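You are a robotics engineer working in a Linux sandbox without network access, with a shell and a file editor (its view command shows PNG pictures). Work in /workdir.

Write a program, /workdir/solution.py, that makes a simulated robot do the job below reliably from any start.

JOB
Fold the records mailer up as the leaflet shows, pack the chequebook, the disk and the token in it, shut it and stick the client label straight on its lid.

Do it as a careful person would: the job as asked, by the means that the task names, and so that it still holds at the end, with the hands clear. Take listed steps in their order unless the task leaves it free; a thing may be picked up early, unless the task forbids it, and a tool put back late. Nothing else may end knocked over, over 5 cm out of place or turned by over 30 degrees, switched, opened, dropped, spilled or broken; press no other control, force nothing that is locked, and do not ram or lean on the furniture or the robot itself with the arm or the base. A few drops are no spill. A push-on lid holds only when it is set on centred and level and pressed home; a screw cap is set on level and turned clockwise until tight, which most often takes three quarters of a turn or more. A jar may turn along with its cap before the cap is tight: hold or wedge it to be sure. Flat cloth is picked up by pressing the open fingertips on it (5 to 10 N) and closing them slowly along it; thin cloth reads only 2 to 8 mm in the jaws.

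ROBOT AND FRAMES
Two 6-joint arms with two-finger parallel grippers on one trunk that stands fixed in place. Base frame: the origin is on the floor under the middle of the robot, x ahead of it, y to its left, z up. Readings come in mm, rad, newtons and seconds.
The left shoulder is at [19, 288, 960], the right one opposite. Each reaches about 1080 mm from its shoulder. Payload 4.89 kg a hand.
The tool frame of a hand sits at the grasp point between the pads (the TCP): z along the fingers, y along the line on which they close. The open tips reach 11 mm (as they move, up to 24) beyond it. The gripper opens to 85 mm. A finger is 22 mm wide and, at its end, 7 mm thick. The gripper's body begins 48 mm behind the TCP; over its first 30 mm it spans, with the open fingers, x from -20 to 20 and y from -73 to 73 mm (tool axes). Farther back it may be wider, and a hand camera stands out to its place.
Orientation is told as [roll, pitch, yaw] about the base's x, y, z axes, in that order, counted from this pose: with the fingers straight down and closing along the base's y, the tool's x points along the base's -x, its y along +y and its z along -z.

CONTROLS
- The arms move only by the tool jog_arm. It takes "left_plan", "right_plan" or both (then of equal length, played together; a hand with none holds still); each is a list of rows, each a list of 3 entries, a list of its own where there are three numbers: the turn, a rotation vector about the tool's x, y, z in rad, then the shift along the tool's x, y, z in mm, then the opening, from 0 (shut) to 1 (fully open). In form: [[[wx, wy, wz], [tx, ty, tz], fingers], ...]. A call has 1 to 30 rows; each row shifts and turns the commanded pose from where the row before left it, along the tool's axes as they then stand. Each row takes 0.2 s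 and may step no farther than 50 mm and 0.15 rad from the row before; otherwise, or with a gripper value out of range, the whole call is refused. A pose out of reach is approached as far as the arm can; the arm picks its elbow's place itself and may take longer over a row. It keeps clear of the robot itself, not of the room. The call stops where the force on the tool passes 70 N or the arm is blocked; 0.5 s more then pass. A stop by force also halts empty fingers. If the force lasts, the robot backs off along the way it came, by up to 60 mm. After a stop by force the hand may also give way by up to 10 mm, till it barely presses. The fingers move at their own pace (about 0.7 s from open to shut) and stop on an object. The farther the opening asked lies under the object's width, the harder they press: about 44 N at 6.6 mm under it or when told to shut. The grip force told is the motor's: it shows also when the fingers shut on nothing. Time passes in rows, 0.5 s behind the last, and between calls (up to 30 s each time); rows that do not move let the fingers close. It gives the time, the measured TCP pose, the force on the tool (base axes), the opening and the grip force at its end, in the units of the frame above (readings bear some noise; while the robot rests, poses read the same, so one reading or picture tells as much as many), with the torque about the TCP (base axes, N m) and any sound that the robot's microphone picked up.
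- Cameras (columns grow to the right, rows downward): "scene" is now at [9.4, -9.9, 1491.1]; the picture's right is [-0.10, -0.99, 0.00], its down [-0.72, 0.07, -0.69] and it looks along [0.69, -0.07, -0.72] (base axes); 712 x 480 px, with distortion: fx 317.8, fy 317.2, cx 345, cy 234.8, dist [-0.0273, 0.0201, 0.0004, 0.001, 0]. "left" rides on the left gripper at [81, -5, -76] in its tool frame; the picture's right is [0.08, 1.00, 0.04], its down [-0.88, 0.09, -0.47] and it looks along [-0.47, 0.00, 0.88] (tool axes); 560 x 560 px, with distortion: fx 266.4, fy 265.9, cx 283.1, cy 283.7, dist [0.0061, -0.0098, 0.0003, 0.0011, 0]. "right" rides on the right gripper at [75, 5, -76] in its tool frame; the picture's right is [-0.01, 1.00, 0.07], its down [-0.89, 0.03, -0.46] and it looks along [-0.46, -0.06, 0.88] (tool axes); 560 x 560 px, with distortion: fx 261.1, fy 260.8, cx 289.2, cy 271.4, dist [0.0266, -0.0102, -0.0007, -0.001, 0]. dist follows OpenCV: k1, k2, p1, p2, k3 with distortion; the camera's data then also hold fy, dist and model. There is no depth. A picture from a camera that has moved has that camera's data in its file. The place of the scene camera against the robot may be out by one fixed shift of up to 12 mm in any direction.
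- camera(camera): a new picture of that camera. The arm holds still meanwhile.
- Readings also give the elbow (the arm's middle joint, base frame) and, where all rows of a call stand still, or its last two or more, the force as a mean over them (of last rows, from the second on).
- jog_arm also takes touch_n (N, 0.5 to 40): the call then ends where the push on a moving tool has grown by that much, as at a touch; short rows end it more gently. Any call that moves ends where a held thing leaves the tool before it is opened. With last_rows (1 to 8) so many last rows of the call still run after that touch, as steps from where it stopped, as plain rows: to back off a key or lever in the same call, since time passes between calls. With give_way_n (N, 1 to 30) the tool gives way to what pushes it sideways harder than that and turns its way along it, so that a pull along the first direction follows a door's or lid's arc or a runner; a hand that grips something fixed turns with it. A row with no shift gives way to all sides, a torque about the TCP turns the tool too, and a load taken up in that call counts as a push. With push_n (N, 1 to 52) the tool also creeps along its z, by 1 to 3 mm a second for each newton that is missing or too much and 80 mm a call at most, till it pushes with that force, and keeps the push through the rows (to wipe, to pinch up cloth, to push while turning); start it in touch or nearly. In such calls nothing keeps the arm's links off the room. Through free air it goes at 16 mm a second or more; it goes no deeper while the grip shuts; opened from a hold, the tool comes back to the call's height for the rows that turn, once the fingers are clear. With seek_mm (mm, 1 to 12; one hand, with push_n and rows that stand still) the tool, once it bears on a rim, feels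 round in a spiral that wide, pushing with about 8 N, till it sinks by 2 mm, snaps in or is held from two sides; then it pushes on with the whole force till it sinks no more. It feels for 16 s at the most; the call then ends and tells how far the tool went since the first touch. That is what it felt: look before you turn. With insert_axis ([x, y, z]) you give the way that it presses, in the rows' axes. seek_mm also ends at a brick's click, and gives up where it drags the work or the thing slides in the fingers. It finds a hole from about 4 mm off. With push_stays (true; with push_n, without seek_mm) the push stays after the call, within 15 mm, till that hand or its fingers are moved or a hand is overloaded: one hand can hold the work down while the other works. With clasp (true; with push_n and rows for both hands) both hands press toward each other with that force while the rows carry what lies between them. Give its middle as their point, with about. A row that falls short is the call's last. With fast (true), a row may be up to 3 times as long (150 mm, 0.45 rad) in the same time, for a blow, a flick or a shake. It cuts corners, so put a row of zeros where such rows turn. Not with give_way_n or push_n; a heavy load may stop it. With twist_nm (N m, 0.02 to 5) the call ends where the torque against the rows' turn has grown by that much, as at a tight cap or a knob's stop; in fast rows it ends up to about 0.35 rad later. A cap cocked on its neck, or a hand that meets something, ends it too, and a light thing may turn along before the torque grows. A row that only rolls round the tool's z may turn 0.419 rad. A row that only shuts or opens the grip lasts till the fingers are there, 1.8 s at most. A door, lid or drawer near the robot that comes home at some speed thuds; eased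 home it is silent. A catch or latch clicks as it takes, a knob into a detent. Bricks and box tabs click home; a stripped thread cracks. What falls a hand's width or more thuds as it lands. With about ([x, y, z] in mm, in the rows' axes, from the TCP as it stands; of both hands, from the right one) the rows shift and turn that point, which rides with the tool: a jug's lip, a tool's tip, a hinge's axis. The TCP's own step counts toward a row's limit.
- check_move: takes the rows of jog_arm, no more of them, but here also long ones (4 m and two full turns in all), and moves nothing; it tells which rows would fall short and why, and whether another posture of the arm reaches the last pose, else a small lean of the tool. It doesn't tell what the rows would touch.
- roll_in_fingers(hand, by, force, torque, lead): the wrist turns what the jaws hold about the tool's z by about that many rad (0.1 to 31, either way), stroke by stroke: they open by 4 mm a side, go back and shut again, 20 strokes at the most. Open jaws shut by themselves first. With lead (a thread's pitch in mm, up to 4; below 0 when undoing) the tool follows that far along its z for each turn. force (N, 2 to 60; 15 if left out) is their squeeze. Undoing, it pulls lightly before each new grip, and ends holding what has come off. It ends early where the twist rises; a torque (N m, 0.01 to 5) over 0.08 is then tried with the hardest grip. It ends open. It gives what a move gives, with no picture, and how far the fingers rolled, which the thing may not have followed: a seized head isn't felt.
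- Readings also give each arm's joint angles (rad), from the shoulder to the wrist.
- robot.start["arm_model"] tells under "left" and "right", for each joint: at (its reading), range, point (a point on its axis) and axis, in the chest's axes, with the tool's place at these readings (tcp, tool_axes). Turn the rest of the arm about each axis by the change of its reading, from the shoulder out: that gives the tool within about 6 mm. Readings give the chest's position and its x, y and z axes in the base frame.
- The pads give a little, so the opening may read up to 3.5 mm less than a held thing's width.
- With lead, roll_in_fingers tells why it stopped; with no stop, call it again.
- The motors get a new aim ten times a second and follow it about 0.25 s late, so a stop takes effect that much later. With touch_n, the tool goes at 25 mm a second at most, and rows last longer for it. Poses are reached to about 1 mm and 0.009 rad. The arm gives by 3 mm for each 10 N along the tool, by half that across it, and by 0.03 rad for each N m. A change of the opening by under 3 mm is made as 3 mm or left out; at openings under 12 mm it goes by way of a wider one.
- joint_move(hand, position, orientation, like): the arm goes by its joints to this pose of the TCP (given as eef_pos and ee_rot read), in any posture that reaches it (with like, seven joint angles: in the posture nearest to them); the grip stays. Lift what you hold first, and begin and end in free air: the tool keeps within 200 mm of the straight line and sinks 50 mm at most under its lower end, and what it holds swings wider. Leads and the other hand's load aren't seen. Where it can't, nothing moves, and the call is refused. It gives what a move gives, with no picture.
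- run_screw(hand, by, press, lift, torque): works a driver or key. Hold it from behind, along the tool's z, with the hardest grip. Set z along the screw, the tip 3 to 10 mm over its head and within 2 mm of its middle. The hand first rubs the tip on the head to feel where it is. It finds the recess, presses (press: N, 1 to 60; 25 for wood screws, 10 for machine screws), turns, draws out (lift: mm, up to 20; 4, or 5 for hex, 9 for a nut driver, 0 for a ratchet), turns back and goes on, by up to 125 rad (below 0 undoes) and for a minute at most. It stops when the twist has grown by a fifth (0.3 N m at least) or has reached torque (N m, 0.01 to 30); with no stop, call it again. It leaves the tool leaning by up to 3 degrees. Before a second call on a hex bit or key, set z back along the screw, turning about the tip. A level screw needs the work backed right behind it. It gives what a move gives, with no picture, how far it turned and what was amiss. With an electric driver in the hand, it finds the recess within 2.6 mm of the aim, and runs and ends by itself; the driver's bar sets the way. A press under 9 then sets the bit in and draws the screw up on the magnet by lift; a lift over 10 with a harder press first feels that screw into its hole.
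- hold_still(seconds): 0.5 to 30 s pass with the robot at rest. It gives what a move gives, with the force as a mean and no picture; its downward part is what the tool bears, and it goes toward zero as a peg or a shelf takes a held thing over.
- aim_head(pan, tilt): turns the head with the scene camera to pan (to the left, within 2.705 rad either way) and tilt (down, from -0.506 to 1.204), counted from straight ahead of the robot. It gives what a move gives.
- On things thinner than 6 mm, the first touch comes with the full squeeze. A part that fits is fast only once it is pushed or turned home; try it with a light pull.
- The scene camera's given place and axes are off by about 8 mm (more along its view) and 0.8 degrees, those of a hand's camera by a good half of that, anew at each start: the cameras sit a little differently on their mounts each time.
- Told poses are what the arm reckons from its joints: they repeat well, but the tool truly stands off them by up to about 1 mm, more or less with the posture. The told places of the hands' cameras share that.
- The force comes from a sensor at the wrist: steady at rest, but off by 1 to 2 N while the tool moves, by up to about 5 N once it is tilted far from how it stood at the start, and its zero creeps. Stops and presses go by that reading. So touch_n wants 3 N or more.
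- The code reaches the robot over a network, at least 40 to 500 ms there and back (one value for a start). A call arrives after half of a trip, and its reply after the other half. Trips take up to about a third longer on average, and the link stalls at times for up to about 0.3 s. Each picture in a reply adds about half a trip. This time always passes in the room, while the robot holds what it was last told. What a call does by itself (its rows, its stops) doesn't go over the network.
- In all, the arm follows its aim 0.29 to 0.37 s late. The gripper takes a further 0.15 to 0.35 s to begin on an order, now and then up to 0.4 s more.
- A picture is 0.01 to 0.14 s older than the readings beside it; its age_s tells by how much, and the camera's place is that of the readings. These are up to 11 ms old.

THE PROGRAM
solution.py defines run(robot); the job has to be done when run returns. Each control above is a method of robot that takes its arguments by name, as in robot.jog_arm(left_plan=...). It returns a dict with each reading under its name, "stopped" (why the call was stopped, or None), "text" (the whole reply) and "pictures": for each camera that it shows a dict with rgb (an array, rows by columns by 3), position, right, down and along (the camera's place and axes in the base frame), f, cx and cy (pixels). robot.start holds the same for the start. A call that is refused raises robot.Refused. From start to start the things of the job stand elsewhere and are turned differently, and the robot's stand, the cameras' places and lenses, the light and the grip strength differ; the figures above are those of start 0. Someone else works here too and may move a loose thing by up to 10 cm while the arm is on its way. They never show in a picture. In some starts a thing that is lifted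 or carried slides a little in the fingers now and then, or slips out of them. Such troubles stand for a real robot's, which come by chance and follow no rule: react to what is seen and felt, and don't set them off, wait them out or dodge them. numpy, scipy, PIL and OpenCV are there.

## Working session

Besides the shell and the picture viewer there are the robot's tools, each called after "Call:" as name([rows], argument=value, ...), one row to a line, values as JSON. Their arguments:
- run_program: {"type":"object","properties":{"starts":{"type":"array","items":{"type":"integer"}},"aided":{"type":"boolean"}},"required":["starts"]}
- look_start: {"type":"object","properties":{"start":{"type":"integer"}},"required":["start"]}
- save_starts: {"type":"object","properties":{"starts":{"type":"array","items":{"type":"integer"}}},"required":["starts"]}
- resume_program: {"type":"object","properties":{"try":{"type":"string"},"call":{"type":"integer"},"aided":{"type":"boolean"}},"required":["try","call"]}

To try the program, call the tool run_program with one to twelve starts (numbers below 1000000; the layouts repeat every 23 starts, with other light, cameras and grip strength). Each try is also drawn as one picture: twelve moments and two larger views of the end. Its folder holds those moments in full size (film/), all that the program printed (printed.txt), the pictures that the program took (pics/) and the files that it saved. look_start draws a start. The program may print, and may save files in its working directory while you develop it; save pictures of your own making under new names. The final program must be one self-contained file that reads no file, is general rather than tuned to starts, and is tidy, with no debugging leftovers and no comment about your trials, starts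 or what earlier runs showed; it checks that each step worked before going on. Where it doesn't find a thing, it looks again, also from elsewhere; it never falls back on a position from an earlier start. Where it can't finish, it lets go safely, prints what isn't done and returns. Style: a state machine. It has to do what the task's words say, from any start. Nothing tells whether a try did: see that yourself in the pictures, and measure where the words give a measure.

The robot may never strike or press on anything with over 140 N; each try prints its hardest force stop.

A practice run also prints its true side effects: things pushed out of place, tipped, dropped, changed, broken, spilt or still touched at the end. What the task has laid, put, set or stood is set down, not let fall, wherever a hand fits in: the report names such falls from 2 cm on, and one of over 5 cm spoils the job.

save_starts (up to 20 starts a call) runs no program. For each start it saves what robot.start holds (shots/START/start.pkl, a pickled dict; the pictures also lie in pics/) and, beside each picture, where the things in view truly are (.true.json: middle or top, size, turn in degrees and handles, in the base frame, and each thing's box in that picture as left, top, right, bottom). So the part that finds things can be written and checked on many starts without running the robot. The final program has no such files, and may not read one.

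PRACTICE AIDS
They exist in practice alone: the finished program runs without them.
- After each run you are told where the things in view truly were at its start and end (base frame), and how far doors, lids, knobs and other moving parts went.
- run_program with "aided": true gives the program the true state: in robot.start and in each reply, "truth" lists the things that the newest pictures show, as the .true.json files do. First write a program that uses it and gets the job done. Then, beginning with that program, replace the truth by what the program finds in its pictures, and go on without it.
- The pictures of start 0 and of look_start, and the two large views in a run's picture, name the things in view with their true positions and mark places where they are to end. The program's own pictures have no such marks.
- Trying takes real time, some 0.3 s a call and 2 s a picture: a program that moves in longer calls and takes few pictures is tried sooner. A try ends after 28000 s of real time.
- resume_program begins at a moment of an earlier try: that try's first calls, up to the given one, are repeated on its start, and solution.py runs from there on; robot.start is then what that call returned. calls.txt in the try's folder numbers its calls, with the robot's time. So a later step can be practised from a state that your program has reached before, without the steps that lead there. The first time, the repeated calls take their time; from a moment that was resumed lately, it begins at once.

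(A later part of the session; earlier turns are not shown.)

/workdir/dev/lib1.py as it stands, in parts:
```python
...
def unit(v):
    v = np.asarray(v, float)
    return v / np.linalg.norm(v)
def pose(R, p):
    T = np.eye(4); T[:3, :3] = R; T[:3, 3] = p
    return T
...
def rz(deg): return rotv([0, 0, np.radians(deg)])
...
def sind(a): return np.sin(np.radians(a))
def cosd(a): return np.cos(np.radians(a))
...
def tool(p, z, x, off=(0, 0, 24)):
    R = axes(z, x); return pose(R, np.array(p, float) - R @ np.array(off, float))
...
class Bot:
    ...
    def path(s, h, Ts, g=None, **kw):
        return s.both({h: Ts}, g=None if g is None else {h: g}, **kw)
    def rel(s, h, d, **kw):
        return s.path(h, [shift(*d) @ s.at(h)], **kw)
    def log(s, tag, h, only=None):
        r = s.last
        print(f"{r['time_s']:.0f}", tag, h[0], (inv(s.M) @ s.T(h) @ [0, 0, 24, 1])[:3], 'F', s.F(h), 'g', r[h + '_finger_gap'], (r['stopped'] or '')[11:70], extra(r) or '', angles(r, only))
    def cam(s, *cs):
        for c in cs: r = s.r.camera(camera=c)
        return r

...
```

View /workdir/tmp/a.png

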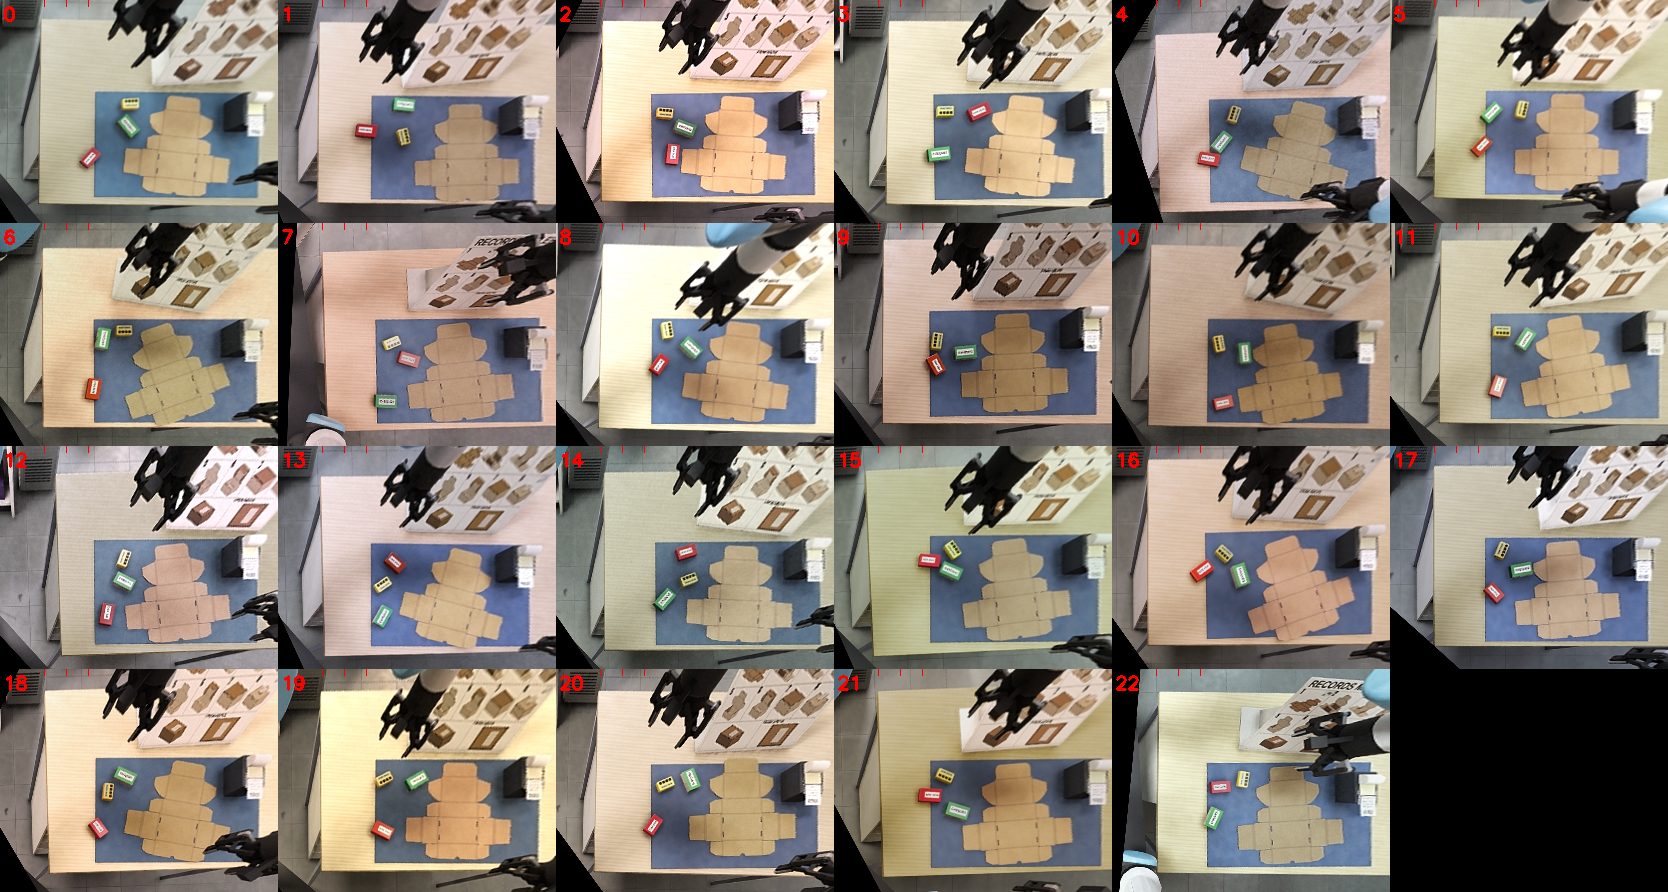

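```bash
cd /workdir && tail -4 runs/015_start12/calls.txt | cut -c1-150; cat > dev/e10.py <<'EOF'
def run(robot):
    b = Bot(robot, pose(rz(-34), [732, -246, 735]))
    D = (0, 0, -1); X = (0, -1, 0); O = ['F', 'RFe', 'LFe']
    b.path('right', [tool((40, -135, 40), unit([0, 1, -1]), (-1, 0, 0)), tool((125, -135, 30), D, X)])
    def E(e, r=36):
        n = 1.5 + 7 * abs(sind(e)) + 11 * abs(cosd(e))
        return tool((87.5 + r * cosd(e) + n * sind(e), -59 + r * sind(e) - n * cosd(e), 30), D, X)
    b.cam('right')
    for top in (0, 40, 90, 135):
        b.path('right', [E(e) for e in list(range(-40, top, 20)) + [top]], still=2); b.log(f'at {top}', 'right', O)
        b.path('right', [E(e) for e in range(top, -41, -25)] + [E(-45)]); b.log('rel', 'right', O)
    b.rel('right', [0, 0, 70])
    b.path('right', [tool((30, -35, 100), D, X), tool((30, -35, 50), D, X)])
    A = lambda a, r=50: tool((30, -59 - r * cosd(a) + 1.5, 1.5 + r * sind(a) + 1), D, X, (11, 0, 23.8))
    for top in (75, 60, 40, 10):
        b.path('right', [A(a) for a in list(range(90, top, -20)) + [top]], still=2); b.log(f'at {top}', 'right', O)
        b.path('right', [A(a) for a in range(top, 100, 25)] + [A(100)]); b.log('rel', 'right', O)
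EOF
cat dev/lib1.py dev/e10.py > solution.py
```

```text
31 75.7 s jog_arm
32 79.4 s jog_arm
33 79.8 s camera
34 80.4 s camera
```

Call:
resume_program(try="015_start12", call=34, aided=true)

```text
start 12: the program ran to its end; ended at 125 s after 20 calls; force stops 0; side effects: records is still touched; picture: runs/016_start12/film.png
truly, at the start (base frame, mm): records mailer middle [778.0, -176.0, 736.0], turned -36.0 degrees; chequebook middle [682.0, 89.0, 743.0], turned -70.0 degrees; records mailer inside top [780.0, -173.0, 738.0], turned -36.0 degrees; disk middle [529.0, 32.0, 743.0], turned -143.0 degrees; token middle [751.0, 164.0, 743.0], turned 28.0 degrees; client label middle [1051.0, -231.0, 805.0], turned -42.0 degrees; records mailer front wall middle [723.0, -251.0, 736.0], turned to 0.0 degrees (shut 90.0, open 0.0); records mailer left front ear middle [632.0, -183.0, 736.0], turned to -0.0 degrees (shut 90.0, open 0.0); records mailer right front ear middle [816.0, -317.0, 736.0], turned to -0.0 degrees (shut 90.0, open 0.0); records mailer left outer wall middle [677.0, -102.0, 736.0], turned to 0.0 degrees (shut 90.0, open 0.0); records mailer right outer wall middle [879.0, -250.0, 736.0], turned to 0.0 degrees (shut 90.0, open 0.0); records mailer left wall top middle [646.0, -80.0, 736.0], turned to -0.0 degrees (shut 90.0, open 0.0); records mailer right wall top middle [910.0, -272.0, 736.0], turned to -0.0 degrees (shut 90.0, open 0.0); records mailer left inner wall middle [616.0, -58.0, 736.0], turned to -0.0 degrees (shut 90.0, open 0.0); records mailer back wall middle [833.0, -100.0, 736.0], turned to -0.0 degrees (shut 90.0, open 0.0); blue desk pad middle [838.0, -101.0, 733.0], turned -42.0 degrees
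truly, at the end (base frame, mm): records mailer middle [722.0, -231.0, 736.0], turned -30.0 degrees; chequebook middle [666.0, 91.0, 743.0], turned -87.0 degrees; records mailer inside top [724.0, -227.0, 738.0], turned -30.0 degrees; disk middle [529.0, 31.0, 743.0], turned -142.0 degrees; client label middle [1052.0, -231.0, 805.0], turned -42.0 degrees; records mailer back wall middle [769.0, -150.0, 736.0], turned to 0.0 degrees (shut 90.0, open 0.0); records mailer right front ear middle [776.0, -348.0, 771.0], turned to 45.4 degrees (shut 90.0, open 0.0); records mailer front wall middle [679.0, -305.0, 757.0], turned to 37.3 degrees (shut 90.0, open 0.0); records mailer left back ear middle [670.0, -94.0, 737.0], turned to 1.3 degrees (shut 90.0, open 0.0); records mailer left outer wall middle [614.0, -167.0, 737.0], turned to 0.2 degrees (shut 90.0, open 0.0); records mailer right outer wall middle [830.0, -294.0, 736.0], turned to 0.2 degrees (shut 90.0, open 0.0); records mailer left wall top middle [581.0, -148.0, 737.0], turned to -0.1 degrees (shut 90.0, open 0.0); records mailer left front ear middle [580.0, -249.0, 753.0], turned to -9.1 degrees (shut 90.0, open 0.0); records mailer right wall top middle [863.0, -313.0, 737.0], turned to 1.0 degrees (shut 90.0, open 0.0); records mailer lid middle [815.0, -70.0, 736.0], turned to -0.0 degrees (shut 90.0, open 0.0); blue desk pad middle [839.0, -102.0, 733.0], turned -42.0 degrees
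truly, parts that move: records mailer front wall turns from 90 (shut) to 0 (open) degrees: 0 at the start, 0 to 161.1 on the way, 37.3 at the end; records mailer left front ear turns from 90 (shut) to 0 (open) degrees: -0 at the start, -77.1 to -0 on the way, -9.1 at the end; records mailer right front ear turns from 90 (shut) to 0 (open) degrees: -0 at the start, -77.1 to 88.8 on the way, 45.4 at the end; records mailer left outer wall turns from 90 (shut) to 0 (open) degrees: 0 at the start, 0 to 2.3 on the way, 0.2 at the end; records mailer right outer wall turns from 90 (shut) to 0 (open) degrees: 0 at the start, -5.1 to 1.3 on the way, 0.2 at the end; records mailer left wall top turns from 90 (shut) to 0 (open) degrees: -0 at the start, -0.1 to -0 on the way, -0.1 at the end; records mailer right wall top turns from 90 (shut) to 0 (open) degrees: -0 at the start, -0 to 2.5 on the way, 1 at the end; records mailer left inner wall turns from 90 (shut) to 0 (open) degrees: -0 at the start, -0 to -0 on the way, -0 at the end
87 at 0 r [123.5 -71.4  29.9] F [-0.1 -0.4  0. ] g 0.0   M[732, -247, 736] y-34 t0 F=90 LFe=-39 RFe=-1
89 rel r [103.1 -94.1  29.6] F [ 0.3 -0.2 -0.3] g 0.0   M[732, -247, 736] y-34 t0 F=90 LFe=-39 RFe=-15
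92 at 40 r [124.7 -47.7  30.1] F [ 1.9 -4.5  0.2] g 0.0   M[733, -246, 736] y-33 t0 F=94 LFe=-39 RFe=35
94 rel r [102.7 -94.2  29.8] F [0.3 0.4 0. ] g 0.0   M[733, -246, 736] y-33 t0 F=91 LFe=-39 RFe=5
97 at 90 r [105.2 -27.   34.5] F [ 24.4 -12.7   7.7] g 0.0   M[735, -242, 736] y-31 t0 F=92 LFe=-39 RFe=89
99 rel r [103.  -94.7  30.2] F [ 0.2  0.1 -0.3] g 0.0   M[735, -242, 736] y-31 t0 F=91 LFe=-39 RFe=46
102 at 135 r [ 84.5 -29.6  34.7] F [ 33.9 -14.5   6.8] g 0.0   M[720, -225, 739] y-33 t1 F=93 LFe=-39 RFe=78
106 rel r [102.8 -94.3  29.9] F [ 0.3  0.1 -0.2] g 0.0   M[722, -226, 736] y-33 t0 F=91 LFe=-39 RFe=46
111 at 75 r [ 30.4 -59.6  65.6] F [-2.7 -5.5 32.7] g 0.0   M[722, -227, 736] y-33 t0 F=70 LFe=-39 RFe=46
112 rel r [ 30.7 -36.2  69.3] F [-5.3 -0.4 38.1] g 0.0   M[722, -227, 736] y-33 t0 F=90 LFe=-38 RFe=46
115 at 60 r [ 35.4 -72.7  60.6] F [ 7.8 -6.9 31. ] g 0.0   M[722, -230, 737] y-31 t1 F=59 LFe=-31 RFe=46
116 rel r [ 33.4 -35.9  69.2] F [ 3.3  0.3 36.1] g 0.0   M[722, -230, 736] y-31 t0 F=91 LFe=-30 RFe=46
118 at 40 r [ 29.3 -85.   34.8] F [-0.1  0.9 -0.2] g 0.0   M[722, -230, 736] y-30 t0 F=34 LFe=-8 RFe=46
120 rel r [ 29.6 -38.7  51.7] F [ 0.1 -0.7 -0.2] g 0.0   M[722, -230, 736] y-30 t0 F=62 LFe=-23 RFe=46
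123 at 10 r [ 29.3 -96.   11.1] F [-0.2  0.3  1. ] g 0.0   M[722, -231, 736] y-30 t0 F=8 LFe=-5 RFe=45
125 rel r [ 29.5 -38.3  51.6] F [ 0.1 -0.8 -0.3] g 0.0   M[722, -231, 736] y-30 t0 F=37 LFe=-9 RFe=45
```

```bash
cd /workdir && ls runs/016_start12/film runs/016_start12/pics; python3 -c "
from PIL import Image; im=Image.open('runs/016_start12/film.png'); print(im.size)"
```

```text
runs/016_start12/film:
00_0s.png
01_12s.png
02_22s.png
03_27s.png
04_38s.png
05_50s.png
06_67s.png
07_84s.png
08_97s.png
09_103s.png
10_116s.png
11_125s.png

runs/016_start12/pics:
047_left.json
047_left.png
050_right.json
050_right.png
(1280, 1000)
```

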